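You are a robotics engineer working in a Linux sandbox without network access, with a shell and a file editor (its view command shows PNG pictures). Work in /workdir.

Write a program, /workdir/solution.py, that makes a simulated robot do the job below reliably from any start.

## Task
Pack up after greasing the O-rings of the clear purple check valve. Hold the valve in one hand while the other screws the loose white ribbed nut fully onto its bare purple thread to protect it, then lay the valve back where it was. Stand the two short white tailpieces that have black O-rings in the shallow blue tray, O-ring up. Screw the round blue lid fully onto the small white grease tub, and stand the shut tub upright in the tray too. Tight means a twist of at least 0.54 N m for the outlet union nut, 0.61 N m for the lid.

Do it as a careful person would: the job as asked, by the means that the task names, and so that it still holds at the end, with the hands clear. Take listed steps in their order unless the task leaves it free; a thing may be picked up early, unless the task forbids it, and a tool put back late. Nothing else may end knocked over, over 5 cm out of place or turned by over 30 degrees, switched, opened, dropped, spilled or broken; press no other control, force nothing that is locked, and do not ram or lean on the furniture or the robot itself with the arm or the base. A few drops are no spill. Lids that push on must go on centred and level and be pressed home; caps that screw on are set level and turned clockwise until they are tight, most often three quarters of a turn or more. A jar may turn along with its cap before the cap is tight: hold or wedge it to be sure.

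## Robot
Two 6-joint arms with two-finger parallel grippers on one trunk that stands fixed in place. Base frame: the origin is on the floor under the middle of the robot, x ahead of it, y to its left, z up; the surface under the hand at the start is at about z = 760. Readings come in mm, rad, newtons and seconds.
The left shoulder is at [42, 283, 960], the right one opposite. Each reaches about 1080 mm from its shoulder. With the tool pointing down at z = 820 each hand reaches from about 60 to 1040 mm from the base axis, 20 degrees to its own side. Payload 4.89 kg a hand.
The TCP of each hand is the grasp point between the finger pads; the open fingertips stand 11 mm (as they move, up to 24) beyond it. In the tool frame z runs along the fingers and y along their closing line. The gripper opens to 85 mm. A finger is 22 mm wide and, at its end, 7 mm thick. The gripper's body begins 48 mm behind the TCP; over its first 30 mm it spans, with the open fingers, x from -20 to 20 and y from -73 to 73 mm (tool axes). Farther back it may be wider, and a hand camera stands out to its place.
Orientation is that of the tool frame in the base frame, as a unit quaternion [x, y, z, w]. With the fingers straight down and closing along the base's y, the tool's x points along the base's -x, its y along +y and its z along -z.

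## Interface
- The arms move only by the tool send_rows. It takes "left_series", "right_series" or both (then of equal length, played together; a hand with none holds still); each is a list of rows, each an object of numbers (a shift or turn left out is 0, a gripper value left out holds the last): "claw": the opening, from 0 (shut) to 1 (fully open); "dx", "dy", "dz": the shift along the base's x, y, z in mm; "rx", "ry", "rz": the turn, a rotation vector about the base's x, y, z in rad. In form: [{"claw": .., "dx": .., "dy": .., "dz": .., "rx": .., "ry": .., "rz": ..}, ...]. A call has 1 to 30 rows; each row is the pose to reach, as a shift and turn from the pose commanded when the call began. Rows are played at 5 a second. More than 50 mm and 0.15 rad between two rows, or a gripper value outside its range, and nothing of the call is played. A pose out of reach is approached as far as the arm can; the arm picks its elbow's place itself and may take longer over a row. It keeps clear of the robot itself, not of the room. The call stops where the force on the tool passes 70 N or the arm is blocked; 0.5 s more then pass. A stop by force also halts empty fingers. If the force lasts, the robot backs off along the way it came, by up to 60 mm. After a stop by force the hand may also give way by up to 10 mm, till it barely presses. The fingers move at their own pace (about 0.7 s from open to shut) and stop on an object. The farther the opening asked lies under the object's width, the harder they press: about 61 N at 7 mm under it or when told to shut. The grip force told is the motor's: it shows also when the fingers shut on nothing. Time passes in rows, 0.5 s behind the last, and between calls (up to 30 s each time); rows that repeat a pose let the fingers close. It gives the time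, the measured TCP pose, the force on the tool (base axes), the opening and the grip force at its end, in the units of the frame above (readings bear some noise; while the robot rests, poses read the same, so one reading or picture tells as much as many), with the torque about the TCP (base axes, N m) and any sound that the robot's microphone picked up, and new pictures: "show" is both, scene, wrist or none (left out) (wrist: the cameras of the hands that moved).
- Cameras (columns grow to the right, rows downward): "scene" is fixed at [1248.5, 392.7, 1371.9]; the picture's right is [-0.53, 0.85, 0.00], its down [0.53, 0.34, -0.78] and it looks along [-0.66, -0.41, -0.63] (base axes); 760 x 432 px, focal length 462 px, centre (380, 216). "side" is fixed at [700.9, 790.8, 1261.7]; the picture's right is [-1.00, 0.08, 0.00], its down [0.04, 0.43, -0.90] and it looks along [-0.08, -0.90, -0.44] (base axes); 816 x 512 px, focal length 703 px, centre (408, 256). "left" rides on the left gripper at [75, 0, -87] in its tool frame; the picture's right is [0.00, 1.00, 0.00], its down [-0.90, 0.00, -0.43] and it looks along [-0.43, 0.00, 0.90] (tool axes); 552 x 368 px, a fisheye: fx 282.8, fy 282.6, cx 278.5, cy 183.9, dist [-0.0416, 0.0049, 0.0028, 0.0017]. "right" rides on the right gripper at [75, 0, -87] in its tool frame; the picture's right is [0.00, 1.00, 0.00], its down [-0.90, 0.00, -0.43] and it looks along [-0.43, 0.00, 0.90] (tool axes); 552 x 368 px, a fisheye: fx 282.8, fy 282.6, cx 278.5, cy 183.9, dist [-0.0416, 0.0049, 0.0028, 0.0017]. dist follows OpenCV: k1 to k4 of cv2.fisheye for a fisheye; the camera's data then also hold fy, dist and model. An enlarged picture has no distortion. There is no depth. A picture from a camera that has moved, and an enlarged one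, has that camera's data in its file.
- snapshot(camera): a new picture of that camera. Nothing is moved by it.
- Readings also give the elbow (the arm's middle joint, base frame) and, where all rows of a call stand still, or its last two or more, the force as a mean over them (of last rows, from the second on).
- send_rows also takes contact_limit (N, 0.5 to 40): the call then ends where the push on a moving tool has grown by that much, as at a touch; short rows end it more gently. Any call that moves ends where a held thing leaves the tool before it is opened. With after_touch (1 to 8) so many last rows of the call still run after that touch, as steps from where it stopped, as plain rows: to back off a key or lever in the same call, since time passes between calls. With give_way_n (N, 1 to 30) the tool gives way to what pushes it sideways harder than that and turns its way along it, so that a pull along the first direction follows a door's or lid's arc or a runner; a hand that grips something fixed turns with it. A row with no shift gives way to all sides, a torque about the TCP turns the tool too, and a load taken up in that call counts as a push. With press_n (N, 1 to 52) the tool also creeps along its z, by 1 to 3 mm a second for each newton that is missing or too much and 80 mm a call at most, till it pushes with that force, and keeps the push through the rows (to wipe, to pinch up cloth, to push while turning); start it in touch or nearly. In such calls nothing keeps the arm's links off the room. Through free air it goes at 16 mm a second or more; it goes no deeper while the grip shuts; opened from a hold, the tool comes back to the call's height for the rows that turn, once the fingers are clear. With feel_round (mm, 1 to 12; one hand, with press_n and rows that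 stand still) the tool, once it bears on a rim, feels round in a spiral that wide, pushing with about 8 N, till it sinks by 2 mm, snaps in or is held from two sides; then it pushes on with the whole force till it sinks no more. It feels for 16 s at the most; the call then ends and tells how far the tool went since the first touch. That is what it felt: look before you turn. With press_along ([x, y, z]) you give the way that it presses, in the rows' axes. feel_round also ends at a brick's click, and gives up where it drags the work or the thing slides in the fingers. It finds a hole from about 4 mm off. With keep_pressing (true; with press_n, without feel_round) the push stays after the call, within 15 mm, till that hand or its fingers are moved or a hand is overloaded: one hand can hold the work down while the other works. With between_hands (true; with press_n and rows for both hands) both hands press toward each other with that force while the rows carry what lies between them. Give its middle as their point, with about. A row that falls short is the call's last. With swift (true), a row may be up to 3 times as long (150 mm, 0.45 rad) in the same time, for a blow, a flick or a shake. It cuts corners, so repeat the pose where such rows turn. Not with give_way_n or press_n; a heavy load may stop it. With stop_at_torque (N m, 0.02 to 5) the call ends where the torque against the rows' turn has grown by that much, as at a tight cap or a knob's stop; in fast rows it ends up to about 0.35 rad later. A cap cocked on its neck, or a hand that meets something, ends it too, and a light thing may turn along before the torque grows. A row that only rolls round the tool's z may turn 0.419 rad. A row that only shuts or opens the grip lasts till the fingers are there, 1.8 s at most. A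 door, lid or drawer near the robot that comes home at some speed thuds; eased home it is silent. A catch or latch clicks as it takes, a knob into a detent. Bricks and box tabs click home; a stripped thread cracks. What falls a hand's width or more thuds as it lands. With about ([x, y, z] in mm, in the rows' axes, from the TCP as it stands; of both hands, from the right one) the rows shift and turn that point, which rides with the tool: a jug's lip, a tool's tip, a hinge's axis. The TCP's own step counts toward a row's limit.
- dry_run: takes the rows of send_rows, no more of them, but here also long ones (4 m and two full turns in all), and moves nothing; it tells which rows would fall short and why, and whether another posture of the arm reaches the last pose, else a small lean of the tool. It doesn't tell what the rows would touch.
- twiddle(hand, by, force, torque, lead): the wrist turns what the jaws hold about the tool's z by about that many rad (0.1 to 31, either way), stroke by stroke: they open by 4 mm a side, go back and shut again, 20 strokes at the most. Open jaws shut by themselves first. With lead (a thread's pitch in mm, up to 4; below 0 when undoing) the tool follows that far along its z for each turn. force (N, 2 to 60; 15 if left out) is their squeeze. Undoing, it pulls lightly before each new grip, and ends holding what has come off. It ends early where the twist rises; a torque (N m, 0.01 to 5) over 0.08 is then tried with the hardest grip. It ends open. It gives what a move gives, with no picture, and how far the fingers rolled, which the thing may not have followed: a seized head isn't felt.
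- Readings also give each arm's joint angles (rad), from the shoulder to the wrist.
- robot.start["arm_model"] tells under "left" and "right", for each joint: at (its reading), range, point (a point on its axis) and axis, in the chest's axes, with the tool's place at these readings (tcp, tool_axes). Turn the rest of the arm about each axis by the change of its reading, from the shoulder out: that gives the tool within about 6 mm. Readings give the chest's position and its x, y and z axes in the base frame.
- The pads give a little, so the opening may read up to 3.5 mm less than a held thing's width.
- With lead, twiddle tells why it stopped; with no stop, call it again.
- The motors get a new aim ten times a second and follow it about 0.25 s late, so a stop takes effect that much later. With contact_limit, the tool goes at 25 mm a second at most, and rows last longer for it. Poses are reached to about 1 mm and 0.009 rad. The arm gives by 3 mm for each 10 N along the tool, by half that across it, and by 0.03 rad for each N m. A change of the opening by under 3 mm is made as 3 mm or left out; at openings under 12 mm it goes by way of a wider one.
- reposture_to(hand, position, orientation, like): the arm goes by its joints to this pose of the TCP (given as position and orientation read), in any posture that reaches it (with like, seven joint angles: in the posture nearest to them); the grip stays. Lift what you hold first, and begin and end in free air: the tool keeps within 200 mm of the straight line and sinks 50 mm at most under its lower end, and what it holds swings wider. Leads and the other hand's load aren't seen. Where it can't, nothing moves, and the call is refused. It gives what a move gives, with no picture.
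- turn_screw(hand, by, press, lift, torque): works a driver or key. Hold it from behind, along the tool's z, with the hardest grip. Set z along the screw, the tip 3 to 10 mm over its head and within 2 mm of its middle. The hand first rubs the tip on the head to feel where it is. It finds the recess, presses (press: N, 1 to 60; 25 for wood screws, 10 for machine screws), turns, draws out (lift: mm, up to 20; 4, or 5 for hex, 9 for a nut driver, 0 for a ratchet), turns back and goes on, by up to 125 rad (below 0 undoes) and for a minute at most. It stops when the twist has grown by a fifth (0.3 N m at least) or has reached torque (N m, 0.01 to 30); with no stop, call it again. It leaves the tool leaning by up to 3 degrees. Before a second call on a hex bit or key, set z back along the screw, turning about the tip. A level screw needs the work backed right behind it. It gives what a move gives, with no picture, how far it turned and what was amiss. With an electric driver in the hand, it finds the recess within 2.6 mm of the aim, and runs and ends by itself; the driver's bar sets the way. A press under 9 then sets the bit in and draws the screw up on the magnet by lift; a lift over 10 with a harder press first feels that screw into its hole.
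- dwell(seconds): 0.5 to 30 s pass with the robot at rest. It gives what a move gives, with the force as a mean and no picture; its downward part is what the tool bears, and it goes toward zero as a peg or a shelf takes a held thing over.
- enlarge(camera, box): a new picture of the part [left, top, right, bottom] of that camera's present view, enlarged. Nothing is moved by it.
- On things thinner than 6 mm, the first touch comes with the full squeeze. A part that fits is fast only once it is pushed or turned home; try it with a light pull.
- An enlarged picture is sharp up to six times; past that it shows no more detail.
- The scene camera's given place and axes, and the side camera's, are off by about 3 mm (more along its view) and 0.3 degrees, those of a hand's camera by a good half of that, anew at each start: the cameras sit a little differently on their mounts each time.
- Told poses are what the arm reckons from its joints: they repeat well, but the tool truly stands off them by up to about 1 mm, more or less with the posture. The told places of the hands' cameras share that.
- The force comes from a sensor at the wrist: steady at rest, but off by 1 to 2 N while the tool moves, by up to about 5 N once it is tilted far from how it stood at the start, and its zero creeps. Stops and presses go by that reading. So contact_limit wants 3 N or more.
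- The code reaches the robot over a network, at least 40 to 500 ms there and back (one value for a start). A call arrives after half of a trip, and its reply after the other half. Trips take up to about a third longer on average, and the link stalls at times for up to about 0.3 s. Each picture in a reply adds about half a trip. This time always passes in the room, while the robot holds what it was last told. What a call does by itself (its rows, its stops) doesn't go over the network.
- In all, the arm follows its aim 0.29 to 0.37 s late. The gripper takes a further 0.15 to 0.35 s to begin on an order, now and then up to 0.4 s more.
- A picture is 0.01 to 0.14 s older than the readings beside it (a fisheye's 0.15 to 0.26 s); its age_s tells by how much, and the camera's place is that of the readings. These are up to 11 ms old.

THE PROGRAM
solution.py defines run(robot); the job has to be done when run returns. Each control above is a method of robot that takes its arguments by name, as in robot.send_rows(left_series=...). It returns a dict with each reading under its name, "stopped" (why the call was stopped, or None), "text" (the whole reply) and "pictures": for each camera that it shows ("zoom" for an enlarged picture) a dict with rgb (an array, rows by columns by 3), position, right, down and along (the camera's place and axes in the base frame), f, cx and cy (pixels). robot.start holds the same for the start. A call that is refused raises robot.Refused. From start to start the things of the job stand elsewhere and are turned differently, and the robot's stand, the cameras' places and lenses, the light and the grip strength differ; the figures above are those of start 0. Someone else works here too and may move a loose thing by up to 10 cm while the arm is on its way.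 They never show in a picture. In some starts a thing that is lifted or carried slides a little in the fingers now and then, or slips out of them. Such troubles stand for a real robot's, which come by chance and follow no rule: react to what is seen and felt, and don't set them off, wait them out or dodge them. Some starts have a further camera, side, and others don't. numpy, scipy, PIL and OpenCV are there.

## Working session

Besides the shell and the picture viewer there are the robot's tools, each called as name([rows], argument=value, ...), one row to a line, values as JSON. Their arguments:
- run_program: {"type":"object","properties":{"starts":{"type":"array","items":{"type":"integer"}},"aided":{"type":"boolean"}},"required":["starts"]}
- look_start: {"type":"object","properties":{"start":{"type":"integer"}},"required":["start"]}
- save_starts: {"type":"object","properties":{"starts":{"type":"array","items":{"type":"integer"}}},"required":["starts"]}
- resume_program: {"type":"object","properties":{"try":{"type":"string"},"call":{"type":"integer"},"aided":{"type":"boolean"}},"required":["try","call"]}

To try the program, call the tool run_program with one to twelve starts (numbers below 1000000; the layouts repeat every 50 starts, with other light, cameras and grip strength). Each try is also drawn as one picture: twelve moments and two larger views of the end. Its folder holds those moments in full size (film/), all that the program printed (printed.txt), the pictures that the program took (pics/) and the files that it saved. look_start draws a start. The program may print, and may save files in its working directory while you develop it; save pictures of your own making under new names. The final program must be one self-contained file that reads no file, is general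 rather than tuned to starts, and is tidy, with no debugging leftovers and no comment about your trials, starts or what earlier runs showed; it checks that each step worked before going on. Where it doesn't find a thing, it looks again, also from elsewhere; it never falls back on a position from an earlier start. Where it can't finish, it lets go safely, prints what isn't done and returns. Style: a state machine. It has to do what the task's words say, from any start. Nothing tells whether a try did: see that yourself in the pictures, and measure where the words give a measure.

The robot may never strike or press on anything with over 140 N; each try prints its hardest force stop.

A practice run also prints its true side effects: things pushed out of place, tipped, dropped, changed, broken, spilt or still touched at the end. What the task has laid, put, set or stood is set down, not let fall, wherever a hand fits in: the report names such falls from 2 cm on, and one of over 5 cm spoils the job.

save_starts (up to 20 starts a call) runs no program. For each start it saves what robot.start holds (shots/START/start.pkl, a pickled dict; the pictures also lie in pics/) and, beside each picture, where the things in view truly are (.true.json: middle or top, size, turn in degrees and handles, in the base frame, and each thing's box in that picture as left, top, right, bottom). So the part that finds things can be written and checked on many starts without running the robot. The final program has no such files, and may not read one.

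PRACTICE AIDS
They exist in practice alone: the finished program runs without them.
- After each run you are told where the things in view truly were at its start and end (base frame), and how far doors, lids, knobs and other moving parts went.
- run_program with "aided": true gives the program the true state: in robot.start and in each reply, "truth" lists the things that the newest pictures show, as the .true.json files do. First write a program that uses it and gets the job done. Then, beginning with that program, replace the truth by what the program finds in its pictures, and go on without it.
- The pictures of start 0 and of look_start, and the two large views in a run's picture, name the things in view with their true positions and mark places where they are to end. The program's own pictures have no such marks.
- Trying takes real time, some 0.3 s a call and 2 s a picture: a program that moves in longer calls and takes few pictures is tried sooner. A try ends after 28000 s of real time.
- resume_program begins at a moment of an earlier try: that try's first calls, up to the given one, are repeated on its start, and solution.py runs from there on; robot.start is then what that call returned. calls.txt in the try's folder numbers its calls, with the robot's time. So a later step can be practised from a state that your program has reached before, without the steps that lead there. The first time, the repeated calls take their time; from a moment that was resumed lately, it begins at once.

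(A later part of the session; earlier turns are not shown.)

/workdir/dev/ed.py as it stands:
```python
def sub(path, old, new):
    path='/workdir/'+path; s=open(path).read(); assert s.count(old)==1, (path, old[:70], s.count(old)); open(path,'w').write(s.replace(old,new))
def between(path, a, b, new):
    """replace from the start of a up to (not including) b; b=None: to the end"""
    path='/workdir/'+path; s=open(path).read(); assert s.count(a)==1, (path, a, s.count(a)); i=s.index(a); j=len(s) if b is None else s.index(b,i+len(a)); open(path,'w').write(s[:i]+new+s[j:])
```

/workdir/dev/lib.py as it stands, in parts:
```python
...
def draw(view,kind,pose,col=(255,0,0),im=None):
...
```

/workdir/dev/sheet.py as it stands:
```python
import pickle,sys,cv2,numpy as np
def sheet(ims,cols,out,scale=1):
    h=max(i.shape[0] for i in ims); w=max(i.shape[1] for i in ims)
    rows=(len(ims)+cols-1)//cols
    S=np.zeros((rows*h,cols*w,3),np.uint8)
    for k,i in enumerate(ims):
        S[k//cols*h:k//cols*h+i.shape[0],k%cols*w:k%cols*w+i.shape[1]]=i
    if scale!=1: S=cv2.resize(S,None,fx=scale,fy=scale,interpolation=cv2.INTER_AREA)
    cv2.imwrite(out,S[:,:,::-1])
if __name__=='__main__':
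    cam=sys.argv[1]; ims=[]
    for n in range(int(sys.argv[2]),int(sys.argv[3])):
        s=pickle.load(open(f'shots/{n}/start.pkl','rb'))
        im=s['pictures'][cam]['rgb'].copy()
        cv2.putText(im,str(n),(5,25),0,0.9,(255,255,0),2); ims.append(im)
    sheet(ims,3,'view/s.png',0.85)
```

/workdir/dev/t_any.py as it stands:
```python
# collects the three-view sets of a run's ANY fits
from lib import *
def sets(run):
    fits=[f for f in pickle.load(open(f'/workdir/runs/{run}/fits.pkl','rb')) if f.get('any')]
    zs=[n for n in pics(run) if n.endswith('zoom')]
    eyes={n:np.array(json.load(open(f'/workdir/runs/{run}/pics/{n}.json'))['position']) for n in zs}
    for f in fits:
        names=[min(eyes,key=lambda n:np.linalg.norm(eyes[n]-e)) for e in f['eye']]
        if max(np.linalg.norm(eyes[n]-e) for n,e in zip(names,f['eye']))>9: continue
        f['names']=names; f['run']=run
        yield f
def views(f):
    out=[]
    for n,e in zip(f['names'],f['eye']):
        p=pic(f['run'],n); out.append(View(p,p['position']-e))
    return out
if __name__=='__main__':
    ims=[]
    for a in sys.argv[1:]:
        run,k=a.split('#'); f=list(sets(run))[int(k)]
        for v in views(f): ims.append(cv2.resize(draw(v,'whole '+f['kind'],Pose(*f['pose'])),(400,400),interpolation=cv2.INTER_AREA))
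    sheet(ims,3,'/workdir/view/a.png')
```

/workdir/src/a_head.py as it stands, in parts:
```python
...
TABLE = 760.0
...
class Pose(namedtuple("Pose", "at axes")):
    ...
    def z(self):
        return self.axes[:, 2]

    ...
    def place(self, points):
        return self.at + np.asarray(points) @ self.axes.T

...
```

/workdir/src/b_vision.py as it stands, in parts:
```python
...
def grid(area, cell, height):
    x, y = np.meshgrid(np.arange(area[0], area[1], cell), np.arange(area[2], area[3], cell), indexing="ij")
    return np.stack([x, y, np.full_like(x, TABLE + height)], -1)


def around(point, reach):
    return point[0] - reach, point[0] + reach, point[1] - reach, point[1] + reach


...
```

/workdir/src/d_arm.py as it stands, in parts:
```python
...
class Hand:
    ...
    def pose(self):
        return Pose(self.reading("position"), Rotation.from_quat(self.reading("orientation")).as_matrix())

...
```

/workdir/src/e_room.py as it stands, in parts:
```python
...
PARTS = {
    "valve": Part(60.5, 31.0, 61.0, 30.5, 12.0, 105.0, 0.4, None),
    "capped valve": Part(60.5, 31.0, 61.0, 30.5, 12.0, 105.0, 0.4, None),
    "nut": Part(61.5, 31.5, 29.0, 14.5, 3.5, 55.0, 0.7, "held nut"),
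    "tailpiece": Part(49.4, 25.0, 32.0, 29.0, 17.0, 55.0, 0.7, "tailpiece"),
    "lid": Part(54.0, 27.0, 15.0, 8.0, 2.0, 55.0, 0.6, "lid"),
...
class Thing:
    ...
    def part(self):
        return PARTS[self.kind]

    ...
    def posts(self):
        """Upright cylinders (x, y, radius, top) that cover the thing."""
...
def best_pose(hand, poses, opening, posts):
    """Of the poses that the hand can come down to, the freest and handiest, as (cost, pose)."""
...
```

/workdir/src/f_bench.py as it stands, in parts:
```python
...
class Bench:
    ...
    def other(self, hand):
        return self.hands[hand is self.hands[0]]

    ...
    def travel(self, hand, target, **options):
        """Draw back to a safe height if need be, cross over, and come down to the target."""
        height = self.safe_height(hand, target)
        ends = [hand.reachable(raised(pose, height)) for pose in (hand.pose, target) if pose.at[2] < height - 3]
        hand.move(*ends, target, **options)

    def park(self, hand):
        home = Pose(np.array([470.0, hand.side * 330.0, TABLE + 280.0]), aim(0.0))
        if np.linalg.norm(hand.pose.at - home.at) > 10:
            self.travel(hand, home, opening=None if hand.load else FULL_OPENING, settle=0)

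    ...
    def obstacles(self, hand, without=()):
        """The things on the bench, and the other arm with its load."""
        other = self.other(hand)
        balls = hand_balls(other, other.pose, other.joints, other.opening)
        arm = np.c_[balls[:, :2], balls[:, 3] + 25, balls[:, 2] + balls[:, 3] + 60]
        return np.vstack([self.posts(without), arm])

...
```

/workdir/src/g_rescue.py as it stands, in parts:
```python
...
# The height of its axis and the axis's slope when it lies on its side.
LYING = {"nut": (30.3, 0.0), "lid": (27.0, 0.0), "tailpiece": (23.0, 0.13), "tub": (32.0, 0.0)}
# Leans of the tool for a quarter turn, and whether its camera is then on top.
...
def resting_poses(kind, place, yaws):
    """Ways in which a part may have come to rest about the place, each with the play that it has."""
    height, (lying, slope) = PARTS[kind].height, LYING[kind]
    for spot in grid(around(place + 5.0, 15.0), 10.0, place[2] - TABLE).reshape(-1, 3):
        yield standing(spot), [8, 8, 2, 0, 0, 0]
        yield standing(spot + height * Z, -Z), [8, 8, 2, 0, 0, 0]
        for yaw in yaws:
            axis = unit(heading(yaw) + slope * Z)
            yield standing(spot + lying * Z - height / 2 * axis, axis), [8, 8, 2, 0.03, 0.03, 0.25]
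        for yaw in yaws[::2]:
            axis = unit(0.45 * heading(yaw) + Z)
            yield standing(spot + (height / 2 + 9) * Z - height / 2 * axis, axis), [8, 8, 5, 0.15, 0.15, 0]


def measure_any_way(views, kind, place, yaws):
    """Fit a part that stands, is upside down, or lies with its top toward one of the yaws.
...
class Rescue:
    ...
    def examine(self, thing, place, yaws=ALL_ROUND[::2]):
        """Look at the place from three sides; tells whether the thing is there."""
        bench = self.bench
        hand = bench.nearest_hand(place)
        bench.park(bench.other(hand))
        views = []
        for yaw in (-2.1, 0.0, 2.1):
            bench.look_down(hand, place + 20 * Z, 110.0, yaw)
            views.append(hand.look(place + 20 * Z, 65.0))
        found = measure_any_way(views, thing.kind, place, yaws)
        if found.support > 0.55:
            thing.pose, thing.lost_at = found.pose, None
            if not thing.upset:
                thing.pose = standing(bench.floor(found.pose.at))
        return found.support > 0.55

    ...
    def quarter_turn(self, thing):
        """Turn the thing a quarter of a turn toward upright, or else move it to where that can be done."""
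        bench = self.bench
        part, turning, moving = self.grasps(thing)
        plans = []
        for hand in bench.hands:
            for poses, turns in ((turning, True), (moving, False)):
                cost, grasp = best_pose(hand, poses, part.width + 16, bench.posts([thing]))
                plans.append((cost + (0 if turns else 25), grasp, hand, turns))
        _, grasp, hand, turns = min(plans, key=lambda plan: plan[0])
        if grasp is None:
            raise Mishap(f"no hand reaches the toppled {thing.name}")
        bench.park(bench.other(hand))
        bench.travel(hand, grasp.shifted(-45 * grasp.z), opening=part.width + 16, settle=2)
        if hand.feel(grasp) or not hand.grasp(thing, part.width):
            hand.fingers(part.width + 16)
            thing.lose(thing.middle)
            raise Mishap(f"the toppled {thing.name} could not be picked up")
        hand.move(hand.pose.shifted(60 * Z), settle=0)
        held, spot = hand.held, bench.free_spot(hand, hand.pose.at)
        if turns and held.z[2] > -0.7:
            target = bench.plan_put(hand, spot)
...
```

run_program(starts=[530,836,935,371,972,873,2005,2010,428], aided=true)

```text
start 530: the program ran to its end; ended at 525 s after 270 calls; force stops 0; side effects: none; picture: runs/015_start530/film.png
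truly, at the start (base frame, mm): clear check valve middle [655.0, -89.0, 791.0], turned 111.0 degrees; outlet tailpiece middle [785.0, -219.0, 776.0], turned 45.0 degrees; parts tray top [842.0, 52.0, 764.0], turned -44.0 degrees; inlet tailpiece middle [672.0, 64.0, 776.0], turned 45.0 degrees; grease tub middle [303.0, 28.0, 781.0], turned 154.0 degrees; inlet union nut middle [598.0, -111.0, 791.0], turned -69.0 degrees; desk sign back leaf middle [721.0, 177.0, 807.0], turned to 0.0 degrees (shut -20.0, open 0.0); red desk sign middle [731.0, 159.0, 807.0], turned 29.0 degrees; inlet o-ring middle [672.0, 64.0, 791.0], turned 45.0 degrees; outlet o-ring middle [785.0, -219.0, 791.0], turned 45.0 degrees; lid middle [552.0, 85.0, 767.0], turned 45.0 degrees; outlet union nut middle [827.0, -120.0, 774.0], turned 45.0 degrees; blue parts tray middle [842.0, 52.0, 770.0], turned -44.0 degrees; long pipe stub middle [856.0, 361.0, 777.0], turned -134.0 degrees; wooden dowel middle [919.0, 247.0, 764.0], turned 51.0 degrees
truly, at the end (base frame, mm): clear check valve middle [654.0, -87.0, 791.0], turned 111.0 degrees; outlet tailpiece middle [861.0, -4.0, 780.0], turned 45.0 degrees; parts tray top [842.0, 52.0, 764.0], turned -44.0 degrees; inlet tailpiece middle [873.0, 55.0, 780.0], turned -165.0 degrees; grease tub middle [803.0, 70.0, 785.0], turned -44.0 degrees; inlet union nut middle [597.0, -109.0, 791.0], turned -69.0 degrees; desk sign back leaf middle [721.0, 177.0, 807.0], turned to 0.0 degrees (shut -20.0, open 0.0); red desk sign middle [731.0, 159.0, 807.0], turned 29.0 degrees; outlet union nut middle [711.0, -65.0, 792.0], turned 111.0 degrees; gauge needle middle [856.0, 487.0, 876.0], turned to -0.0 degrees (shut 0.0, open 240.0)
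truly, parts that move: desk sign back leaf turns from -20 (shut) to 0 (open) degrees: 0 at the start, 0 to 0 on the way, 0 at the end; tester bleed button slides from 0 (shut) to 4 (open) mm: -0 at the start, -0 to -0 on the way, -0 at the end; gauge needle turns from 0 (shut) to 240 (open) degrees: -0 at the start, -0 to -0 on the way, -0 at the end; valve flap turns from 0 (shut) to 50 (open) degrees: -0 at the start, -0 to -0 on the way, -0 at the end
take_valve: the valve slipped out of the left hand
the nut is tight at 0.84 N m
the lid is tight at 0.91 N m
done: the valve is capped and back; the tailpieces and the shut tub stand in the tray
END t 525.1 calls 270 cpu 35.8

start 836: the program ran to its end; ended at 127 s after 55 calls; force stops 0; side effects: none; picture: runs/015_start836/film.png
truly, at the start (base frame, mm): clear check valve middle [691.0, -54.0, 791.0], turned 111.0 degrees; outlet tailpiece middle [820.0, -184.0, 776.0], turned 45.0 degrees; parts tray top [948.0, 51.0, 764.0], turned -13.0 degrees; inlet tailpiece middle [707.0, 99.0, 776.0], turned 45.0 degrees; grease tub middle [544.0, 34.0, 781.0], turned -176.0 degrees; desk sign back leaf middle [756.0, 212.0, 807.0], turned to 0.0 degrees (shut -20.0, open 0.0); red desk sign middle [766.0, 194.0, 807.0], turned 29.0 degrees; inlet union nut middle [634.0, -76.0, 791.0], turned -69.0 degrees; inlet o-ring middle [707.0, 99.0, 791.0], turned 45.0 degrees; lid middle [587.0, 120.0, 767.0], turned 45.0 degrees; long pipe stub middle [892.0, 396.0, 777.0], turned -134.0 degrees; wooden dowel middle [955.0, 283.0, 764.0], turned 51.0 degrees; outlet o-ring middle [820.0, -184.0, 791.0], turned 45.0 degrees; tester bleed button middle [967.0, 532.0, 840.0], slid to -0.0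 (shut 0.0, open 4.0); leak tester middle [946.0, 539.0, 835.0], turned 45.0 degrees; blue parts tray middle [948.0, 51.0, 770.0], turned -13.0 degrees
truly, at the end (base frame, mm): clear check valve middle [681.0, -56.0, 791.0], turned 111.0 degrees; outlet tailpiece middle [820.0, -184.0, 776.0], turned 45.0 degrees; parts tray top [948.0, 51.0, 764.0], turned -13.0 degrees; inlet tailpiece middle [707.0, 99.0, 776.0], turned 45.0 degrees; grease tub middle [544.0, 34.0, 781.0], turned -176.0 degrees; lid middle [587.0, 120.0, 767.0], turned 45.0 degrees; inlet union nut middle [624.0, -78.0, 791.0], turned -69.0 degrees; desk sign back leaf middle [756.0, 212.0, 807.0], turned to 0.0 degrees (shut -20.0, open 0.0); red desk sign middle [766.0, 194.0, 807.0], turned 29.0 degrees; inlet o-ring middle [707.0, 99.0, 791.0], turned 45.0 degrees
truly, parts that move: desk sign back leaf turns from -20 (shut) to 0 (open) degrees: 0 at the start, 0 to 0 on the way, 0 at the end; tester bleed button slides from 0 (shut) to 4 (open) mm: -0 at the start, -0 to -0 on the way, -0 at the end; gauge needle turns from 0 (shut) to 240 (open) degrees: -0 at the start, -0 to -0 on the way, -0 at the end; valve flap turns from 0 (shut) to 50 (open) degrees: -0 at the start, -0 to -0 on the way, -0 at the end
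screw_nut: injected
not done: screw the nut tight; lay the valve back; stand both tailpieces in the tray; screw the lid tight; stand the tub in the tray
END t 127.4 calls 55 cpu 10.3

start 935: the program ran to its end; ended at 534 s after 256 calls; force stops 0; side effects: valve was dropped, not set down; picture: runs/015_start935/film.png
truly, at the start (base frame, mm): clear check valve middle [691.0, -54.0, 791.0], turned 111.0 degrees; outlet tailpiece middle [820.0, -184.0, 776.0], turned 45.0 degrees; parts tray top [919.0, 59.0, 764.0], turned -44.0 degrees; inlet tailpiece middle [707.0, 99.0, 776.0], turned 45.0 degrees; grease tub middle [424.0, 68.0, 781.0], turned 40.0 degrees; outlet o-ring middle [820.0, -184.0, 791.0], turned 45.0 degrees; inlet union nut middle [634.0, -76.0, 791.0], turned -69.0 degrees; outlet union nut middle [863.0, -85.0, 774.0], turned 45.0 degrees; lid middle [587.0, 120.0, 767.0], turned 45.0 degrees; desk sign back leaf middle [756.0, 212.0, 807.0], turned to 0.0 degrees (shut -20.0, open 0.0); inlet o-ring middle [707.0, 99.0, 791.0], turned 45.0 degrees; red desk sign middle [766.0, 194.0, 807.0], turned 29.0 degrees
truly, at the end (base frame, mm): clear check valve middle [693.0, -54.0, 791.0], turned 111.0 degrees; outlet tailpiece middle [863.0, 75.0, 780.0], turned 65.0 degrees; parts tray top [919.0, 59.0, 764.0], turned -44.0 degrees; inlet tailpiece middle [924.0, 91.0, 780.0], turned 34.0 degrees; grease tub middle [937.0, 21.0, 785.0], turned -68.0 degrees; desk sign back leaf middle [756.0, 212.0, 807.0], turned to 0.0 degrees (shut -20.0, open 0.0); inlet union nut middle [636.0, -76.0, 791.0], turned -69.0 degrees; red desk sign middle [766.0, 194.0, 807.0], turned 29.0 degrees
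truly, parts that move: desk sign back leaf turns from -20 (shut) to 0 (open) degrees: 0 at the start, 0 to 0 on the way, 0 at the end; gauge needle turns from 0 (shut) to 240 (open) degrees: -0 at the start, -0 to -0 on the way, -0 at the end; valve flap turns from 0 (shut) to 50 (open) degrees: -0 at the start, -0 to -0 on the way, -0 at the end
the nut is tight at 0.83 N m
lay_valve: the valve slipped out of the left hand
the lid is tight at 0.90 N m
done: the valve is capped and back; the tailpieces and the shut tub stand in the tray
END t 533.7 calls 256 cpu 32.2

start 371: the program ran to its end; ended at 244 s after 116 calls; force stops 0; side effects: none; picture: runs/015_start371/film.png
truly, at the start (base frame, mm): clear check valve middle [691.0, -125.0, 791.0], turned 111.0 degrees; outlet tailpiece middle [820.0, -255.0, 776.0], turned 45.0 degrees; parts tray top [919.0, 5.0, 764.0], turned -136.0 degrees; inlet tailpiece middle [707.0, 28.0, 776.0], turned 45.0 degrees; grease tub middle [554.0, -214.0, 781.0], turned 66.0 degrees; desk sign back leaf middle [756.0, 141.0, 807.0], turned to 0.0 degrees (shut -20.0, open 0.0); red desk sign middle [766.0, 124.0, 807.0], turned 29.0 degrees; lid middle [587.0, 49.0, 767.0], turned 45.0 degrees; inlet o-ring middle [707.0, 28.0, 791.0], turned 45.0 degrees; inlet union nut middle [634.0, -146.0, 791.0], turned -69.0 degrees; outlet o-ring middle [820.0, -255.0, 791.0], turned 45.0 degrees; long pipe stub middle [892.0, 326.0, 777.0], turned -134.0 degrees; gauge needle middle [892.0, 452.0, 876.0], turned to -0.0 degrees (shut 0.0, open 240.0); wooden dowel middle [955.0, 212.0, 764.0], turned 51.0 degrees
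truly, at the end (base frame, mm): clear check valve middle [691.0, -125.0, 791.0], turned 111.0 degrees; outlet tailpiece middle [820.0, -255.0, 776.0], turned 45.0 degrees; parts tray top [919.0, 5.0, 764.0], turned -136.0 degrees; inlet tailpiece middle [707.0, 28.0, 776.0], turned 45.0 degrees; grease tub middle [657.0, -278.0, 781.0], turned 170.0 degrees; lid middle [657.0, -278.0, 799.0], turned 32.0 degrees; inlet union nut middle [634.0, -146.0, 791.0], turned -69.0 degrees; outlet o-ring middle [820.0, -255.0, 791.0], turned 45.0 degrees; outlet union nut middle [863.0, -156.0, 774.0], turned 45.0 degrees; inlet o-ring middle [707.0, 28.0, 791.0], turned 45.0 degrees; blue parts tray middle [919.0, 5.0, 770.0], turned -136.0 degrees; desk sign back leaf middle [756.0, 141.0, 807.0], turned to 0.0 degrees (shut -20.0, open 0.0); red desk sign middle [766.0, 124.0, 807.0], turned 29.0 degrees
truly, parts that move: desk sign back leaf turns from -20 (shut) to 0 (open) degrees: 0 at the start, 0 to 0 on the way, 0 at the end; gauge needle turns from 0 (shut) to 240 (open) degrees: -0 at the start, -0 to -0 on the way, -0 at the end; tester bleed button slides from 0 (shut) to 4 (open) mm: -0 at the start, -0 to -0 on the way, -0 at the end
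stand_up the left hand did not get to [ 599. -294.  832.]: None
ended in take_valve
[('grease tub', [657.0, -278.0, 781.0], 0)]
END t 244.4 calls 116 cpu 43.6

start 972: the program ran to its end; ended at 449 s after 233 calls; force stops 0; side effects: none; picture: runs/015_start972/film.png
truly, at the start (base frame, mm): clear check valve middle [691.0, -54.0, 791.0], turned 111.0 degrees; outlet tailpiece middle [820.0, -184.0, 776.0], turned 45.0 degrees; parts tray top [937.0, 94.0, 764.0], turned 46.0 degrees; inlet tailpiece middle [707.0, 99.0, 776.0], turned 45.0 degrees; grease tub middle [450.0, -120.0, 781.0], turned -58.0 degrees; lid middle [587.0, 120.0, 767.0], turned 45.0 degrees; inlet o-ring middle [707.0, 99.0, 791.0], turned 45.0 degrees; desk sign back leaf middle [756.0, 212.0, 807.0], turned to 0.0 degrees (shut -20.0, open 0.0); red desk sign middle [766.0, 194.0, 807.0], turned 29.0 degrees; inlet union nut middle [634.0, -76.0, 791.0], turned -69.0 degrees; outlet o-ring middle [820.0, -184.0, 791.0], turned 45.0 degrees
truly, at the end (base frame, mm): clear check valve middle [688.0, -60.0, 791.0], turned 111.0 degrees; outlet tailpiece middle [880.0, 75.0, 780.0], turned 35.0 degrees; parts tray top [937.0, 94.0, 764.0], turned 46.0 degrees; inlet tailpiece middle [939.0, 61.0, 780.0], turned -56.0 degrees; grease tub middle [954.0, 132.0, 785.0], turned -171.0 degrees; inlet union nut middle [631.0, -83.0, 791.0], turned -69.0 degrees; desk sign back leaf middle [756.0, 212.0, 807.0], turned to 0.0 degrees (shut -20.0, open 0.0); red desk sign middle [766.0, 194.0, 807.0], turned 29.0 degrees
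truly, parts that move: desk sign back leaf turns from -20 (shut) to 0 (open) degrees: 0 at the start, 0 to 0 on the way, 0 at the end; gauge needle turns from 0 (shut) to 240 (open) degrees: -0 at the start, -0 to -0 on the way, -0 at the end; valve flap turns from 0 (shut) to 50 (open) degrees: -0 at the start, -0 to -0 on the way, -0 at the end; white ball valve handle turns from 90 (shut) to 0 (open) degrees: 0 at the start, 0 to 0 on the way, 0 at the end
the nut is tight at 0.93 N m
the lid is tight at 0.92 N m
done: the valve is capped and back; the tailpieces and the shut tub stand in the tray
END t 449.0 calls 233 cpu 20.9

start 873: the program ran to its end; ended at 508 s after 228 calls; force stops 0; side effects: none; picture: runs/015_start873/film.png
truly, at the start (base frame, mm): clear check valve middle [691.0, -54.0, 791.0], turned 111.0 degrees; outlet tailpiece middle [820.0, -184.0, 776.0], turned 45.0 degrees; parts tray top [938.0, 65.0, 764.0], turned 161.0 degrees; inlet tailpiece middle [707.0, 99.0, 776.0], turned 45.0 degrees; grease tub middle [433.0, 14.0, 781.0], turned -47.0 degrees; lid middle [587.0, 120.0, 767.0], turned 45.0 degrees; outlet o-ring middle [820.0, -184.0, 791.0], turned 45.0 degrees; inlet union nut middle [634.0, -76.0, 791.0], turned -69.0 degrees; inlet o-ring middle [707.0, 99.0, 791.0], turned 45.0 degrees; desk sign back leaf middle [756.0, 212.0, 807.0], turned to 0.0 degrees (shut -20.0, open 0.0); red desk sign middle [766.0, 194.0, 807.0], turned 29.0 degrees; outlet union nut middle [863.0, -85.0, 774.0], turned 45.0 degrees
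truly, at the end (base frame, mm): clear check valve middle [689.0, -58.0, 791.0], turned 111.0 degrees; outlet tailpiece middle [897.0, 106.0, 780.0], turned 35.0 degrees; parts tray top [938.0, 65.0, 764.0], turned 161.0 degrees; inlet tailpiece middle [907.0, 46.0, 780.0], turned -94.0 degrees; grease tub middle [976.0, 64.0, 785.0], turned -137.0 degrees; desk sign back leaf middle [756.0, 212.0, 807.0], turned to 0.0 degrees (shut -20.0, open 0.0); inlet union nut middle [632.0, -80.0, 791.0], turned -69.0 degrees; red desk sign middle [766.0, 194.0, 807.0], turned 29.0 degrees
truly, parts that move: desk sign back leaf turns from -20 (shut) to 0 (open) degrees: 0 at the start, 0 to 0 on the way, 0 at the end; gauge needle turns from 0 (shut) to 240 (open) degrees: -0 at the start, -0 to -0 on the way, -0 at the end; valve flap turns from 0 (shut) to 50 (open) degrees: -0 at the start, -0 to -0 on the way, -0 at the end
the nut is tight at 0.85 N m
the lid is tight at 0.92 N m
done: the valve is capped and back; the tailpieces and the shut tub stand in the tray
END t 507.5 calls 228 cpu 27.9

start 2005: the program ran to its end; ended at 480 s after 236 calls; force stops 0; side effects: none; picture: runs/015_start2005/film.png
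truly, at the start (base frame, mm): clear check valve middle [691.0, -54.0, 791.0], turned 111.0 degrees; outlet tailpiece middle [820.0, -184.0, 776.0], turned 45.0 degrees; parts tray top [965.0, 58.0, 764.0], turned 161.0 degrees; inlet tailpiece middle [707.0, 99.0, 776.0], turned 45.0 degrees; grease tub middle [339.0, 3.0, 781.0], turned -48.0 degrees; outlet o-ring middle [820.0, -184.0, 791.0], turned 45.0 degrees; inlet union nut middle [634.0, -76.0, 791.0], turned -69.0 degrees; valve flap middle [675.0, -60.0, 791.0], turned to -0.0 degrees (shut 0.0, open 50.0); desk sign back leaf middle [756.0, 212.0, 807.0], turned to 0.0 degrees (shut -20.0, open 0.0); red desk sign middle [766.0, 194.0, 807.0], turned 29.0 degrees; outlet union nut middle [863.0, -85.0, 774.0], turned 45.0 degrees; lid middle [587.0, 120.0, 767.0], turned 45.0 degrees; inlet o-ring middle [707.0, 99.0, 791.0], turned 45.0 degrees; long pipe stub middle [892.0, 396.0, 777.0], turned -134.0 degrees
truly, at the end (base frame, mm): clear check valve middle [692.0, -51.0, 791.0], turned 111.0 degrees; outlet tailpiece middle [938.0, 40.0, 780.0], turned -45.0 degrees; parts tray top [965.0, 59.0, 764.0], turned 161.0 degrees; inlet tailpiece middle [926.0, 100.0, 780.0], turned 15.0 degrees; grease tub middle [1006.0, 60.0, 785.0], turned -133.0 degrees; desk sign back leaf middle [756.0, 212.0, 807.0], turned to 0.0 degrees (shut -20.0, open 0.0); inlet union nut middle [635.0, -73.0, 792.0], turned -69.0 degrees; red desk sign middle [766.0, 194.0, 807.0], turned 29.0 degrees; valve flap middle [676.0, -57.0, 792.0], turned to -0.0 degrees (shut 0.0, open 50.0)
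truly, parts that move: valve flap turns from 0 (shut) to 50 (open) degrees: -0 at the start, -0 to -0 on the way, -0 at the end; desk sign back leaf turns from -20 (shut) to 0 (open) degrees: 0 at the start, 0 to 0 on the way, 0 at the end; gauge needle turns from 0 (shut) to 240 (open) degrees: -0 at the start, -0 to -0 on the way, -0 at the end
the nut is tight at 0.85 N m
the lid is tight at 0.95 N m
done: the valve is capped and back; the tailpieces and the shut tub stand in the tray
END t 480.2 calls 236 cpu 26.7

start 2010: the program ran to its end; ended at 429 s after 225 calls; force stops 0; side effects: none; picture: runs/015_start2010/film.png
truly, at the start (base frame, mm): clear check valve middle [691.0, -54.0, 791.0], turned 111.0 degrees; outlet tailpiece middle [820.0, -184.0, 776.0], turned 45.0 degrees; parts tray top [936.0, 29.0, 764.0], turned 115.0 degrees; inlet tailpiece middle [707.0, 99.0, 776.0], turned 45.0 degrees; grease tub middle [398.0, 16.0, 781.0], turned -39.0 degrees; desk sign back leaf middle [756.0, 212.0, 807.0], turned to 0.0 degrees (shut -20.0, open 0.0); red desk sign middle [766.0, 194.0, 807.0], turned 29.0 degrees; long pipe stub middle [892.0, 396.0, 777.0], turned -134.0 degrees; inlet union nut middle [634.0, -76.0, 791.0], turned -69.0 degrees; inlet o-ring middle [707.0, 99.0, 791.0], turned 45.0 degrees; outlet o-ring middle [820.0, -184.0, 791.0], turned 45.0 degrees; lid middle [587.0, 120.0, 767.0], turned 45.0 degrees; wooden dowel middle [955.0, 283.0, 764.0], turned 51.0 degrees; tester bleed button middle [967.0, 532.0, 840.0], slid to -0.0 (shut 0.0, open 4.0); leak tester middle [946.0, 539.0, 835.0], turned 45.0 degrees; tester pump plunger middle [969.0, 598.0, 881.0], slid to -0.0 (shut 0.0,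 open 25.0)
truly, at the end (base frame, mm): clear check valve middle [692.0, -55.0, 791.0], turned 111.0 degrees; outlet tailpiece middle [952.0, 57.0, 780.0], turned 135.0 degrees; parts tray top [936.0, 29.0, 764.0], turned 115.0 degrees; inlet tailpiece middle [889.0, 64.0, 780.0], turned 55.0 degrees; grease tub middle [940.0, -13.0, 785.0], turned -150.0 degrees; desk sign back leaf middle [756.0, 212.0, 807.0], turned to 0.0 degrees (shut -20.0, open 0.0); inlet union nut middle [635.0, -77.0, 791.0], turned -69.0 degrees; red desk sign middle [766.0, 194.0, 807.0], turned 29.0 degrees
truly, parts that move: desk sign back leaf turns from -20 (shut) to 0 (open) degrees: 0 at the start, 0 to 0 on the way, 0 at the end; tester bleed button slides from 0 (shut) to 4 (open) mm: -0 at the start, -0 to -0 on the way, -0 at the end; tester pump plunger slides from 0 (shut) to 25 (open) mm: -0 at the start, -0 to -0 on the way, -0 at the end; gauge needle turns from 0 (shut) to 240 (open) degrees: -0 at the start, -0 to -0 on the way, -0 at the end; valve flap turns from 0 (shut) to 50 (open) degrees: -0 at the start, -0 to -0 on the way, -0 at the end
the nut is tight at 0.84 N m
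the lid is tight at 0.93 N m
done: the valve is capped and back; the tailpieces and the shut tub stand in the tray
END t 428.7 calls 225 cpu 23.2

start 428: the program ran to its end; ended at 604 s after 205 calls; force stops 0; side effects: grease tipped; grease was dropped, not set down; picture: runs/015_start428/film.png
truly, at the start (base frame, mm): clear check valve middle [655.0, -89.0, 791.0], turned 111.0 degrees; outlet tailpiece middle [785.0, -219.0, 776.0], turned 45.0 degrees; parts tray top [919.0, 35.0, 764.0], turned -92.0 degrees; inlet tailpiece middle [672.0, 63.0, 776.0], turned 45.0 degrees; grease tub middle [457.0, 153.0, 781.0], turned -130.0 degrees; lid middle [552.0, 85.0, 767.0], turned 45.0 degrees; desk sign back leaf middle [721.0, 177.0, 807.0], turned to 0.0 degrees (shut -20.0, open 0.0); red desk sign middle [731.0, 159.0, 807.0], turned 29.0 degrees; inlet o-ring middle [672.0, 63.0, 791.0], turned 45.0 degrees; inlet union nut middle [598.0, -111.0, 791.0], turned -69.0 degrees; outlet o-ring middle [785.0, -219.0, 791.0], turned 45.0 degrees; outlet union nut middle [827.0, -120.0, 774.0], turned 45.0 degrees; long pipe stub middle [856.0, 361.0, 777.0], turned -134.0 degrees
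truly, at the end (base frame, mm): clear check valve middle [655.0, -89.0, 791.0], turned 111.0 degrees; outlet tailpiece middle [785.0, -219.0, 776.0], turned 45.0 degrees; parts tray top [919.0, 35.0, 764.0], turned -92.0 degrees; inlet tailpiece middle [672.0, 63.0, 776.0], turned 45.0 degrees; grease tub middle [454.0, -57.0, 790.0], turned -152.0 degrees; outlet o-ring middle [785.0, -219.0, 791.0], turned 45.0 degrees; outlet union nut middle [827.0, -120.0, 774.0], turned 45.0 degrees; desk sign back leaf middle [721.0, 177.0, 807.0], turned to 0.0 degrees (shut -20.0, open 0.0); blue parts tray middle [919.0, 35.0, 770.0], turned -92.0 degrees; red desk sign middle [731.0, 159.0, 807.0], turned 29.0 degrees; inlet o-ring middle [672.0, 63.0, 791.0], turned 45.0 degrees; gauge needle middle [856.0, 487.0, 876.0], turned to -0.0 degrees (shut 0.0, open 240.0)
truly, parts that move: desk sign back leaf turns from -20 (shut) to 0 (open) degrees: 0 at the start, 0 to 0 on the way, 0 at the end; tester bleed button slides from 0 (shut) to 4 (open) mm: -0 at the start, -0 to -0 on the way, -0 at the end; gauge needle turns from 0 (shut) to 240 (open) degrees: -0 at the start, -0 to -0 on the way, -0 at the end; white ball valve handle turns from 90 (shut) to 0 (open) degrees: 0 at the start, 0 to 0 on the way, 0 at the end
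not found: tub
ended in give_up
[('grease tub', [454.0, -57.0, 790.0], 98)]
END t 603.4 calls 205 cpu 170.8
```

```bash
cd /workdir && grep -nE "INJECT|ANY|examine|SURVEY tub|^ ! |== |~ grease" runs/015_start428/log.txt | tail -60 | cut -c1-220
```

```text
1:== survey  #0
26:     SURVEY tub open tub [460.0, 154.0, 760.0] [0.0, 0.0, 1.0] TRUE [457.0, 153.0, 781.0] yaw -130.0 tilt 0
29:== take_lid  #14
66:      ~ grease tub [455.0, 150.0, 782.0] yaw -129.0 tilt 1 in left [1.5, 0.3, 34.8]
69:== start_lid  #33
72:      ~ grease tub [457.0, 149.0, 782.0] yaw -131.0 tilt 2 in left [0.5, -0.6, 33.8]
77:      ~ grease tub [457.0, 149.0, 781.0] yaw 156.0 tilt 0 in left [1.0, 0.4, 32.6]
80:== put_down  #35
83:      ~ grease tub [521.0, 104.0, 829.0] yaw 156.0 tilt 0 in left [0.3, 0.3, 32.7]
86:      ~ grease tub [522.0, 103.0, 837.0] yaw 156.0 tilt 0 in left [0.7, 0.5, 31.8]
92:      ~ grease tub [522.0, 102.0, 838.0] yaw 156.0 tilt 3 in left [0.9, 0.6, 31.8]
95:      ~ grease tub [522.0, 102.0, 787.0] yaw 156.0 tilt 3 in left [0.2, 0.6, 32.4]
98:      ~ grease tub [523.0, 102.0, 783.0] yaw 156.0 tilt 3 in left [1.1, 0.6, 31.8]
101:      ~ grease tub [522.0, 102.0, 781.0] yaw 156.0 tilt 0 in left [-0.1, 0.6, 33.7]
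118:      ~ grease tub [522.0, 103.0, 810.0] yaw 156.0 tilt 0 in left [-17.1, 0.1, 28.7]
121:      ~ grease tub [405.0, 97.0, 928.0] yaw 156.0 tilt 0 in left [-17.6, 0.7, 28.5]
124:      ~ grease tub [500.0, -113.0, 978.0] yaw -98.0 tilt 62 in left [-17.2, -0.6, 27.9]
127:      ~ grease tub [503.0, -116.0, 977.0] yaw 166.0 tilt 133 in left [-18.0, -0.2, 29.1]
130:INJECT drop tub
132:      ~ grease tub [455.0, -56.0, 790.0] yaw -151.0 tilt 98
137:== recover  #59
138:== survey  #59
157: - examine ['tub', ''] #72
165:   ANY tub place [464.0, -80.0, 760.0] -> mid [472.5, -85.7, 787.6] z [-0.56, 0.83, -0.02] support 0.30 hits 97 cpu 10.8 TRUE [454.0, -57.0, 790.0] yaw -152.0 tilt 98
167: - examine ['tub', ''] #78
176:   ANY tub place [484.9, -93.8, 760.0] -> mid [471.3, -81.1, 788.7] z [-0.59, 0.81, 0.02] support 0.25 hits 83 cpu 10.3 TRUE [454.0, -57.0, 790.0] yaw -152.0 tilt 98
182:     SURVEY tub tub None None None
203: - examine ['tub', ''] #98
211:   ANY tub place [468.0, -80.0, 760.0] -> mid [472.5, -85.6, 787.8] z [-0.55, 0.83, -0.01] support 0.29 hits 95 cpu 10.9 TRUE [454.0, -57.0, 790.0] yaw -152.0 tilt 98
213: - examine ['tub', ''] #104
222:   ANY tub place [484.9, -93.8, 760.0] -> mid [471.3, -80.8, 789.4] z [-0.59, 0.81, 0.03] support 0.25 hits 81 cpu 9.8 TRUE [454.0, -57.0, 790.0] yaw -152.0 tilt 98
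224: - examine ['tub', ''] #111
233:   ANY tub place [826.0, -28.0, 760.0] -> mid [827.3, -16.0, 794.4] z [0.89, -0.01, 0.45] support 0.14 hits 46 cpu 8.1 TRUE [454.0, -57.0, 790.0] yaw -152.0 tilt 98
235: - examine ['tub', ''] #118
244:   ANY tub place [1024.0, -300.0, 760.0] -> mid [1015.5, -313.1, 792.6] z [-0.59, -0.81, -0.0] support 0.08 hits 28 cpu 12.7 TRUE [454.0, -57.0, 790.0] yaw -152.0 tilt 98
250:     SURVEY tub tub None None None
271: - examine ['tub', ''] #138
279:   ANY tub place [464.0, -76.0, 760.0] -> mid [455.9, -61.6, 789.6] z [0.6, -0.8, -0.03] support 0.40 hits 129 cpu 9.8 TRUE [454.0, -57.0, 790.0] yaw -152.0 tilt 98
281: - examine ['tub', ''] #144
290:   ANY tub place [484.9, -93.8, 760.0] -> mid [471.4, -80.8, 789.7] z [-0.59, 0.81, 0.02] support 0.25 hits 82 cpu 8.2 TRUE [454.0, -57.0, 790.0] yaw -152.0 tilt 98
292: - examine ['tub', ''] #151
301:   ANY tub place [1060.0, -396.0, 760.0] -> mid [1052.0, -393.5, 782.3] z [0.0, 0.0, -1.0] support 0.03 hits 10 cpu 7.8 TRUE [454.0, -57.0, 790.0] yaw -152.0 tilt 98
303: - examine ['tub', ''] #158
312:   ANY tub place [1032.0, 212.0, 760.0] -> mid [1022.0, 202.0, 783.2] z [0.0, 0.0, 1.0] support 0.00 hits 0 cpu 1.8 TRUE [454.0, -57.0, 790.0] yaw -152.0 tilt 98
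318:     SURVEY tub tub None None None
339: - examine ['tub', ''] #178
347:   ANY tub place [468.0, -80.0, 760.0] -> mid [472.2, -85.4, 787.9] z [-0.55, 0.83, -0.01] support 0.29 hits 93 cpu 9.3 TRUE [454.0, -57.0, 790.0] yaw -152.0 tilt 98
349: - examine ['tub', ''] #184
358:   ANY tub place [484.9, -93.8, 760.0] -> mid [471.2, -80.9, 789.5] z [-0.59, 0.81, 0.02] support 0.25 hits 80 cpu 14.3 TRUE [454.0, -57.0, 790.0] yaw -152.0 tilt 98
360: - examine ['tub', ''] #191
369:   ANY tub place [288.0, 8.0, 760.0] -> mid [271.2, 7.4, 789.9] z [-0.23, -0.97, -0.01] support 0.08 hits 28 cpu 7.1 TRUE [454.0, -57.0, 790.0] yaw -152.0 tilt 98
371: - examine ['tub', ''] #198
380:   ANY tub place [1088.0, -304.0, 760.0] -> mid [1077.6, -289.1, 792.7] z [0.88, -0.47, 0.06] support 0.05 hits 16 cpu 7.8 TRUE [454.0, -57.0, 790.0] yaw -152.0 tilt 98
386:     SURVEY tub tub None None None
```

```bash
cd /workdir && grep -nE "INJECT|ANY|examine|SURVEY tub|^ ! |== |quarter|set_down|~ grease" runs/015_start371/log.txt | tail -30 | cut -c1-220; grep -n -A8 INJECT runs/015_start972/log.txt | cut -c1-250; grep -n -A8 INJECT runs/015_start873/log.txt | cut -c1-250
```

```text
109:      ~ grease tub [518.0, -135.0, 810.0] yaw 2.0 tilt 0 in right [-16.3, 0.5, 29.5]
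112:      ~ grease tub [435.0, -216.0, 927.0] yaw 2.0 tilt 0 in right [-16.2, 0.3, 29.9]
115:      ~ grease tub [684.0, -275.0, 977.0] yaw 130.0 tilt 62 in right [-16.7, -0.4, 29.8]
118:      ~ grease tub [692.0, -273.0, 951.0] yaw 103.0 tilt 90 in right [-16.7, 0.0, 29.5]
121:      ~ grease tub [691.0, -273.0, 813.0] yaw 102.0 tilt 90 in right [-16.3, -0.4, 29.2]
123:INJECT drop tub
125:      ~ grease tub [659.0, -280.0, 790.0] yaw 95.0 tilt 98 in right [23.0, -0.2, 22.3]
130:== recover  #57
132:== survey  #58
151: - examine ['tub', ''] #71
159:   ANY tub place [640.0, -288.0, 760.0] -> mid [630.6, -286.7, 789.1] z [0.97, 0.22, 0.1] support 0.43 hits 141 cpu 8.6 TRUE [659.0, -280.0, 790.0] yaw 95.0 tilt 98
161: - examine ['tub', ''] #77
170:   ANY tub place [659.4, -279.9, 760.0] -> mid [656.1, -280.6, 790.4] z [-0.97, -0.22, -0.1] support 0.63 hits 209 cpu 10.6 TRUE [659.0, -280.0, 790.0] yaw 95.0 tilt 98
176:     SURVEY tub tub [678.6, -275.5, 792.8] [-0.97, -0.22, -0.1] TRUE [659.0, -280.0, 790.0] yaw 95.0 tilt 98
179:== stand_up  #84
180: - quarter_turn ['tub'] #84
184: ! quarter_turn: the left hand did not get to [ 599. -294.  832.]: None
185: ! stand_up: the left hand did not get to [ 599. -294.  832.]: None
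186:== recover  #86
188:== survey  #87
211:     SURVEY tub tub [678.6, -275.5, 792.8] [-0.97, -0.22, -0.1] TRUE [659.0, -280.0, 790.0] yaw 95.0 tilt 98
214:== stand_up  #100
215: - quarter_turn ['tub'] #100
221:      ~ grease tub [660.0, -280.0, 850.0] yaw 95.0 tilt 97 in right [-20.6, -0.1, 27.1]
223: - set_down ['right', ''] #104
225:      ~ grease tub [657.0, -278.0, 835.0] yaw 170.0 tilt 1 in right [-20.3, -0.6, 27.4]
228:      ~ grease tub [657.0, -278.0, 784.0] yaw 170.0 tilt 2 in right [-20.0, -0.5, 27.6]
231:      ~ grease tub [657.0, -278.0, 782.0] yaw 170.0 tilt 1 in right [-19.7, -0.6, 27.3]
236: - examine ['tub', '', ''] #110
244:   ANY tub place [657.4, -277.1, 760.0] -> mid [656.5, -278.1, 782.9] z [0.0, -0.0, 1.0] support 0.95 hits 287 cpu 4.9 TRUE [657.0, -278.0, 781.0] yaw 170.0 tilt 0
376:INJECT slip tub [610.1, 50.1, 978.6] [0.0, 0.0, 1.0]
377-   #175 t=365.4 R n=2  p=[609.8, 49.9, 989.6] F=[-4.6, 1.4, -1.1] T=[0.05, -0.2, -0.55] o=85.3 g=0.1 j6=0.0 
378-   #176 t=367.5 L n=0 {'seconds': 1.5} p=[610.0, 49.5, 1032.1] F=[0.6, -0.2, -1.4] T=[0.03, 0.08, 0.0] o=53.6 g=40.7 j6=1.997 
379-   #176 t=367.5 R n=0 {'seconds': 1.5} p=[609.8, 49.9, 989.6] F=[-4.4, 1.5, -1.3] T=[0.06, -0.22, -0.54] o=85.3 g=0.0 j6=0.0 
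380-   #177 t=369.7 R n=2  p=[609.7, 49.8, 989.5] F=[-4.6, 1.2, -1.0] T=[0.03, -0.19, -0.54] o=62.9 g=40.8 j6=0.0 
381-== screw_lid  #177
382- - run_down  #177
383- - turn [1.0, 0.03] #177
384-   #178 t=370.8 L n=30 {'about': [-0.1, 0.8, -22.0], 'press_n': 6.0, 'stop_at_torque': 0.25} p=[610.2, 49.4, 1031.4] F=[0.0, 0.4, -0.1] T=[-0.01, 0.03, -0.28] o=53.6 g=40.4 j6=1.976 ['stopped in row 3 (left hand): the torque grew by the amount as
97:INJECT slip valve [600.4, -20.6, 973.6] [-0.0, -0.01, 1.0]
98-   #47 t=117.6 L n=2  p=[600.4, -20.7, 986.5] F=[-0.3, 1.9, -3.7] T=[-0.28, -0.38, -0.18] o=85.1 g=0.1 j6=0.003 
99-      ~ clear check valve [600.0, -21.0, 970.0] yaw 56.0 tilt 0 in left [16.5, -0.4, -0.1]
100-      ~ outlet union nut [600.0, -21.0, 1039.0] yaw -115.0 tilt 0 in left [-52.5, -0.7, -0.3] in right [0.4, -0.2, 8.2]
101-   #48 t=119.9 L n=0 {'seconds': 1.5} p=[600.4, -20.7, 986.5] F=[0.1, 2.0, -3.7] T=[-0.28, -0.38, -0.22] o=85.1 g=0.1 j6=0.003 
102-   #48 t=119.9 R n=0 {'seconds': 1.5} p=[599.8, -21.4, 1047.2] F=[-0.2, 0.0, -2.5] T=[-0.03, -0.01, 0.0] o=62.7 g=35.7 j6=2.847 
103-   #49 t=122.5 L n=2  p=[600.3, -20.7, 986.4] F=[-0.3, 1.6, -2.8] T=[-0.24, -0.31, -0.2] o=60.4 g=35.1 j6=0.003 
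104- - turn [13.29, 0.14] #49
105- - regrip  #49
```

```bash
cd /workdir && cat dev/t_any2.py dev/lib.py dev/data.py; ls runs/015_start428/pics | head -60; sed -n 180,185p runs/015_start371/log.txt | cut -c1-400
```

```text
from t_any import *
ims=[]; rng=np.random.default_rng(1)
for a in sys.argv[1:]:
    run,k=a.split('#'); f=list(sets('013_start'+run if '_' not in run else run))[int(k)]; V=views(f); kind=f['kind']
    names={'nut':['outlet union nut'],'lid':['lid'],'tub':['grease tub'],'tailpiece':['inlet tailpiece','outlet tailpiece']}[kind]
    t=min((f['truth'][n] for n in names if n in f['truth']),key=lambda t:apart(t['centre'],f['place']))
    place=f['place'] if apart(t['centre'],f['place'])<14 or apart(t['centre'],f['place'])>40 else level(np.array(t['centre'])+9*heading(rng.uniform(0,6.3)))
    t0=time.process_time(); r=measure_any_way(V,kind,place,np.radians(np.arange(0,360,30)))
    print(a,kind,r.pose.place(PARTS[kind].height/2*Z).round(1),r.pose.z.round(2),round(r.support,2),r.hits,'TRUE',t['centre'],t['tilt'],'cpu',round(time.process_time()-t0))
    for v in V: ims.append(cv2.resize(draw(v,'whole '+kind,r.pose),(260,260),interpolation=cv2.INTER_AREA))
sheet(ims,6,'/workdir/view/a.png')
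import sys,glob,pickle,json,time; sys.path.insert(0,'/workdir/dev')
from data import *
from sheet import sheet
exec(''.join(open(f).read() for f in sorted(glob.glob('/workdir/src/[a-z]_*.py'))))
def pics(run):
    return sorted(f.split('/')[-1][:-5] for f in glob.glob(f'/workdir/runs/{run}/pics/*.json') if 'true' not in f)
def draw(view,kind,pose,col=(255,0,0),im=None):
    im=view.picture['rgb'].copy() if im is None else im
    eye=pose.inverse().place(view.eye)
    for e in OUTLINES[kind]:
        P=edge_points(e,eye)[0]
        if len(P):
            for u in view.project(pose.place(P)): cv2.circle(im,(int(round(u[0]*16)),int(round(u[1]*16))),20,col,-1,cv2.LINE_AA,4)
    return im
import json,pickle,numpy as np
def start(n):
    s=pickle.load(open(f'/workdir/shots/{n}/start.pkl','rb')); T={}
    for c in s['pictures']:
        for t in json.load(open(f'/workdir/shots/{n}/pics/000_{c}.true.json'))['things']: T[t['name']]=t
    g=lambda k:np.array(T[k].get('centre',T[k].get('top')))
    V=g('clear check valve')
    P=dict(valve=V,nut=np.r_[V[:2]+[172,-31],789],tail1=np.r_[g('outlet tailpiece')[:2],792],tail2=np.r_[g('inlet tailpiece')[:2],792],lid=np.r_[g('lid')[:2],775],tub=np.r_[g('grease tub')[:2],803],tray=g('parts tray'),sign=g('red desk sign'))
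    return s,P,T
import cv2,glob
def pic(run,name):
    f=glob.glob(f'/workdir/runs/{run}/pics/{name}.json')[0]
    c={k:(np.array(v) if isinstance(v,list) else v) for k,v in json.load(open(f)).items()}
    c['rgb']=cv2.imread(f[:-4]+'png')[:,:,::-1].copy(); return c
000_left.json
000_left.png
000_right.json
000_right.png
000_scene.json
000_scene.png
000_side.json
000_side.png
003_scene.json
003_scene.png
004_side.json
004_side.png
006_left.json
006_left.png
009_left.json
009_left.png
013_right.json
013_right.png
015_right.json
015_right.png
020_zoom.json
020_zoom.png
022_zoom.json
022_zoom.png
028_zoom.json
028_zoom.png
031_zoom.json
031_zoom.png
032_zoom.json
032_zoom.png
048_zoom.json
048_zoom.png
057_zoom.json
057_zoom.png
060_zoom.json
060_zoom.png
062_zoom.json
062_zoom.png
078_scene.json
078_scene.png
079_side.json
079_side.png
081_left.json
081_left.png
083_left.json
083_left.png
087_right.json
087_right.png
089_right.json
089_right.png
094_zoom.json
094_zoom.png
096_zoom.json
096_zoom.png
099_zoom.json
099_zoom.png
103_zoom.json
103_zoom.png
105_zoom.json
105_zoom.png
 - quarter_turn ['tub'] #84
 - park ['right'] #84
   #85 t=179.2 R n=18  p=[470.2, -329.6, 1039.6] F=[0.7, -0.1, -0.8] T=[0.0, 0.09, -0.01] o=85.0 g=0.1 j6=-0.103 
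   #86 t=182.7 L n=20  p=[549.8, -169.7, 902.7] F=[-0.9, 1.3, 0.6] T=[-0.19, -0.09, -0.13] o=70.3 g=0.1 j6=0.979 
 ! quarter_turn: the left hand did not get to [ 599. -294.  832.]: None
 ! stand_up: the left hand did not get to [ 599. -294.  832.]: None
```

```bash
cd /workdir/dev && cat t_any.py | head -30; cat > /tmp/e4.py <<'EOF'
import sys; sys.path.insert(0,'/workdir/dev')
from ed import *
G='src/g_rescue.py'
sub(G,'"tub": (32.0, 0.0)}','"tub": (30.0, -0.14)}')
sub(G,'''    for spot in grid(around(place + 5.0, 15.0), 10.0, place[2] - TABLE).reshape(-1, 3):
''','''    reach = 25.0 if kind == "tub" else 15.0
    for spot in grid(around(place + 5.0, reach), 10.0, place[2] - TABLE).reshape(-1, 3):
''')
sub(G,'''        plans = []
        for hand in bench.hands:
            for poses, turns in ((turning, True), (moving, False)):
                cost, grasp = best_pose(hand, poses, part.width + 16, bench.posts([thing]))
''','''        for hand in bench.hands:
            bench.park(hand)
        plans = []
        for hand in bench.hands:
            for poses, turns in ((turning, True), (moving, False)):
                cost, grasp = best_pose(hand, poses, part.width + 16, bench.obstacles(hand, [thing]))
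''')
sub(G,'''        bench.park(bench.other(hand))
        bench.travel(hand, grasp.shifted''','''        bench.travel(hand, grasp.shifted''')
EOF
python /tmp/e4.py
cat > t_any3.py <<'EOF'
from t_any import *
ims=[]
for a in sys.argv[1:]:
    run,k=a.split('#'); f=list(sets(run))[int(k)]; V=views(f); kind=f['kind']
    t0=time.process_time(); r=measure_any_way(V,kind,f['place'],np.radians(np.arange(0,360,30)))
    print(a,kind,f['place'].round(),r.pose.place(PARTS[kind].height/2*Z).round(1),r.pose.z.round(2),round(r.support,2),r.hits,'cpu',round(time.process_time()-t0))
    for v in V: ims.append(cv2.resize(draw(v,'whole '+kind,r.pose),(300,300),interpolation=cv2.INTER_AREA))
sheet(ims,3,'/workdir/view/a.png')
EOF
python t_any3.py 015_start428#0 015_start428#6 015_start371#0
```

```text
# collects the three-view sets of a run's ANY fits
from lib import *
def sets(run):
    fits=[f for f in pickle.load(open(f'/workdir/runs/{run}/fits.pkl','rb')) if f.get('any')]
    zs=[n for n in pics(run) if n.endswith('zoom')]
    eyes={n:np.array(json.load(open(f'/workdir/runs/{run}/pics/{n}.json'))['position']) for n in zs}
    for f in fits:
        names=[min(eyes,key=lambda n:np.linalg.norm(eyes[n]-e)) for e in f['eye']]
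        if max(np.linalg.norm(eyes[n]-e) for n,e in zip(names,f['eye']))>9: continue
        f['names']=names; f['run']=run
        yield f
def views(f):
    out=[]
    for n,e in zip(f['names'],f['eye']):
        p=pic(f['run'],n); out.append(View(p,p['position']-e))
    return out
if __name__=='__main__':
    ims=[]
    for a in sys.argv[1:]:
        run,k=a.split('#'); f=list(sets(run))[int(k)]
        for v in views(f): ims.append(cv2.resize(draw(v,'whole '+f['kind'],Pose(*f['pose'])),(400,400),interpolation=cv2.INTER_AREA))
    sheet(ims,3,'/workdir/view/a.png')
015_start428#0 tub [464. -80. 760.] [451.5 -59.7 788.1] [ 0.57 -0.8  -0.19] 0.51 169 cpu 35
015_start428#6 tub [464. -76. 760.] [453.3 -58.9 791.4] [ 0.61 -0.79 -0.13] 0.63 204 cpu 23
015_start371#0 tub [ 640. -288.  760.] [ 656.3 -280.7  791.3] [-0.97 -0.22 -0.13] 0.6 199 cpu 21
```

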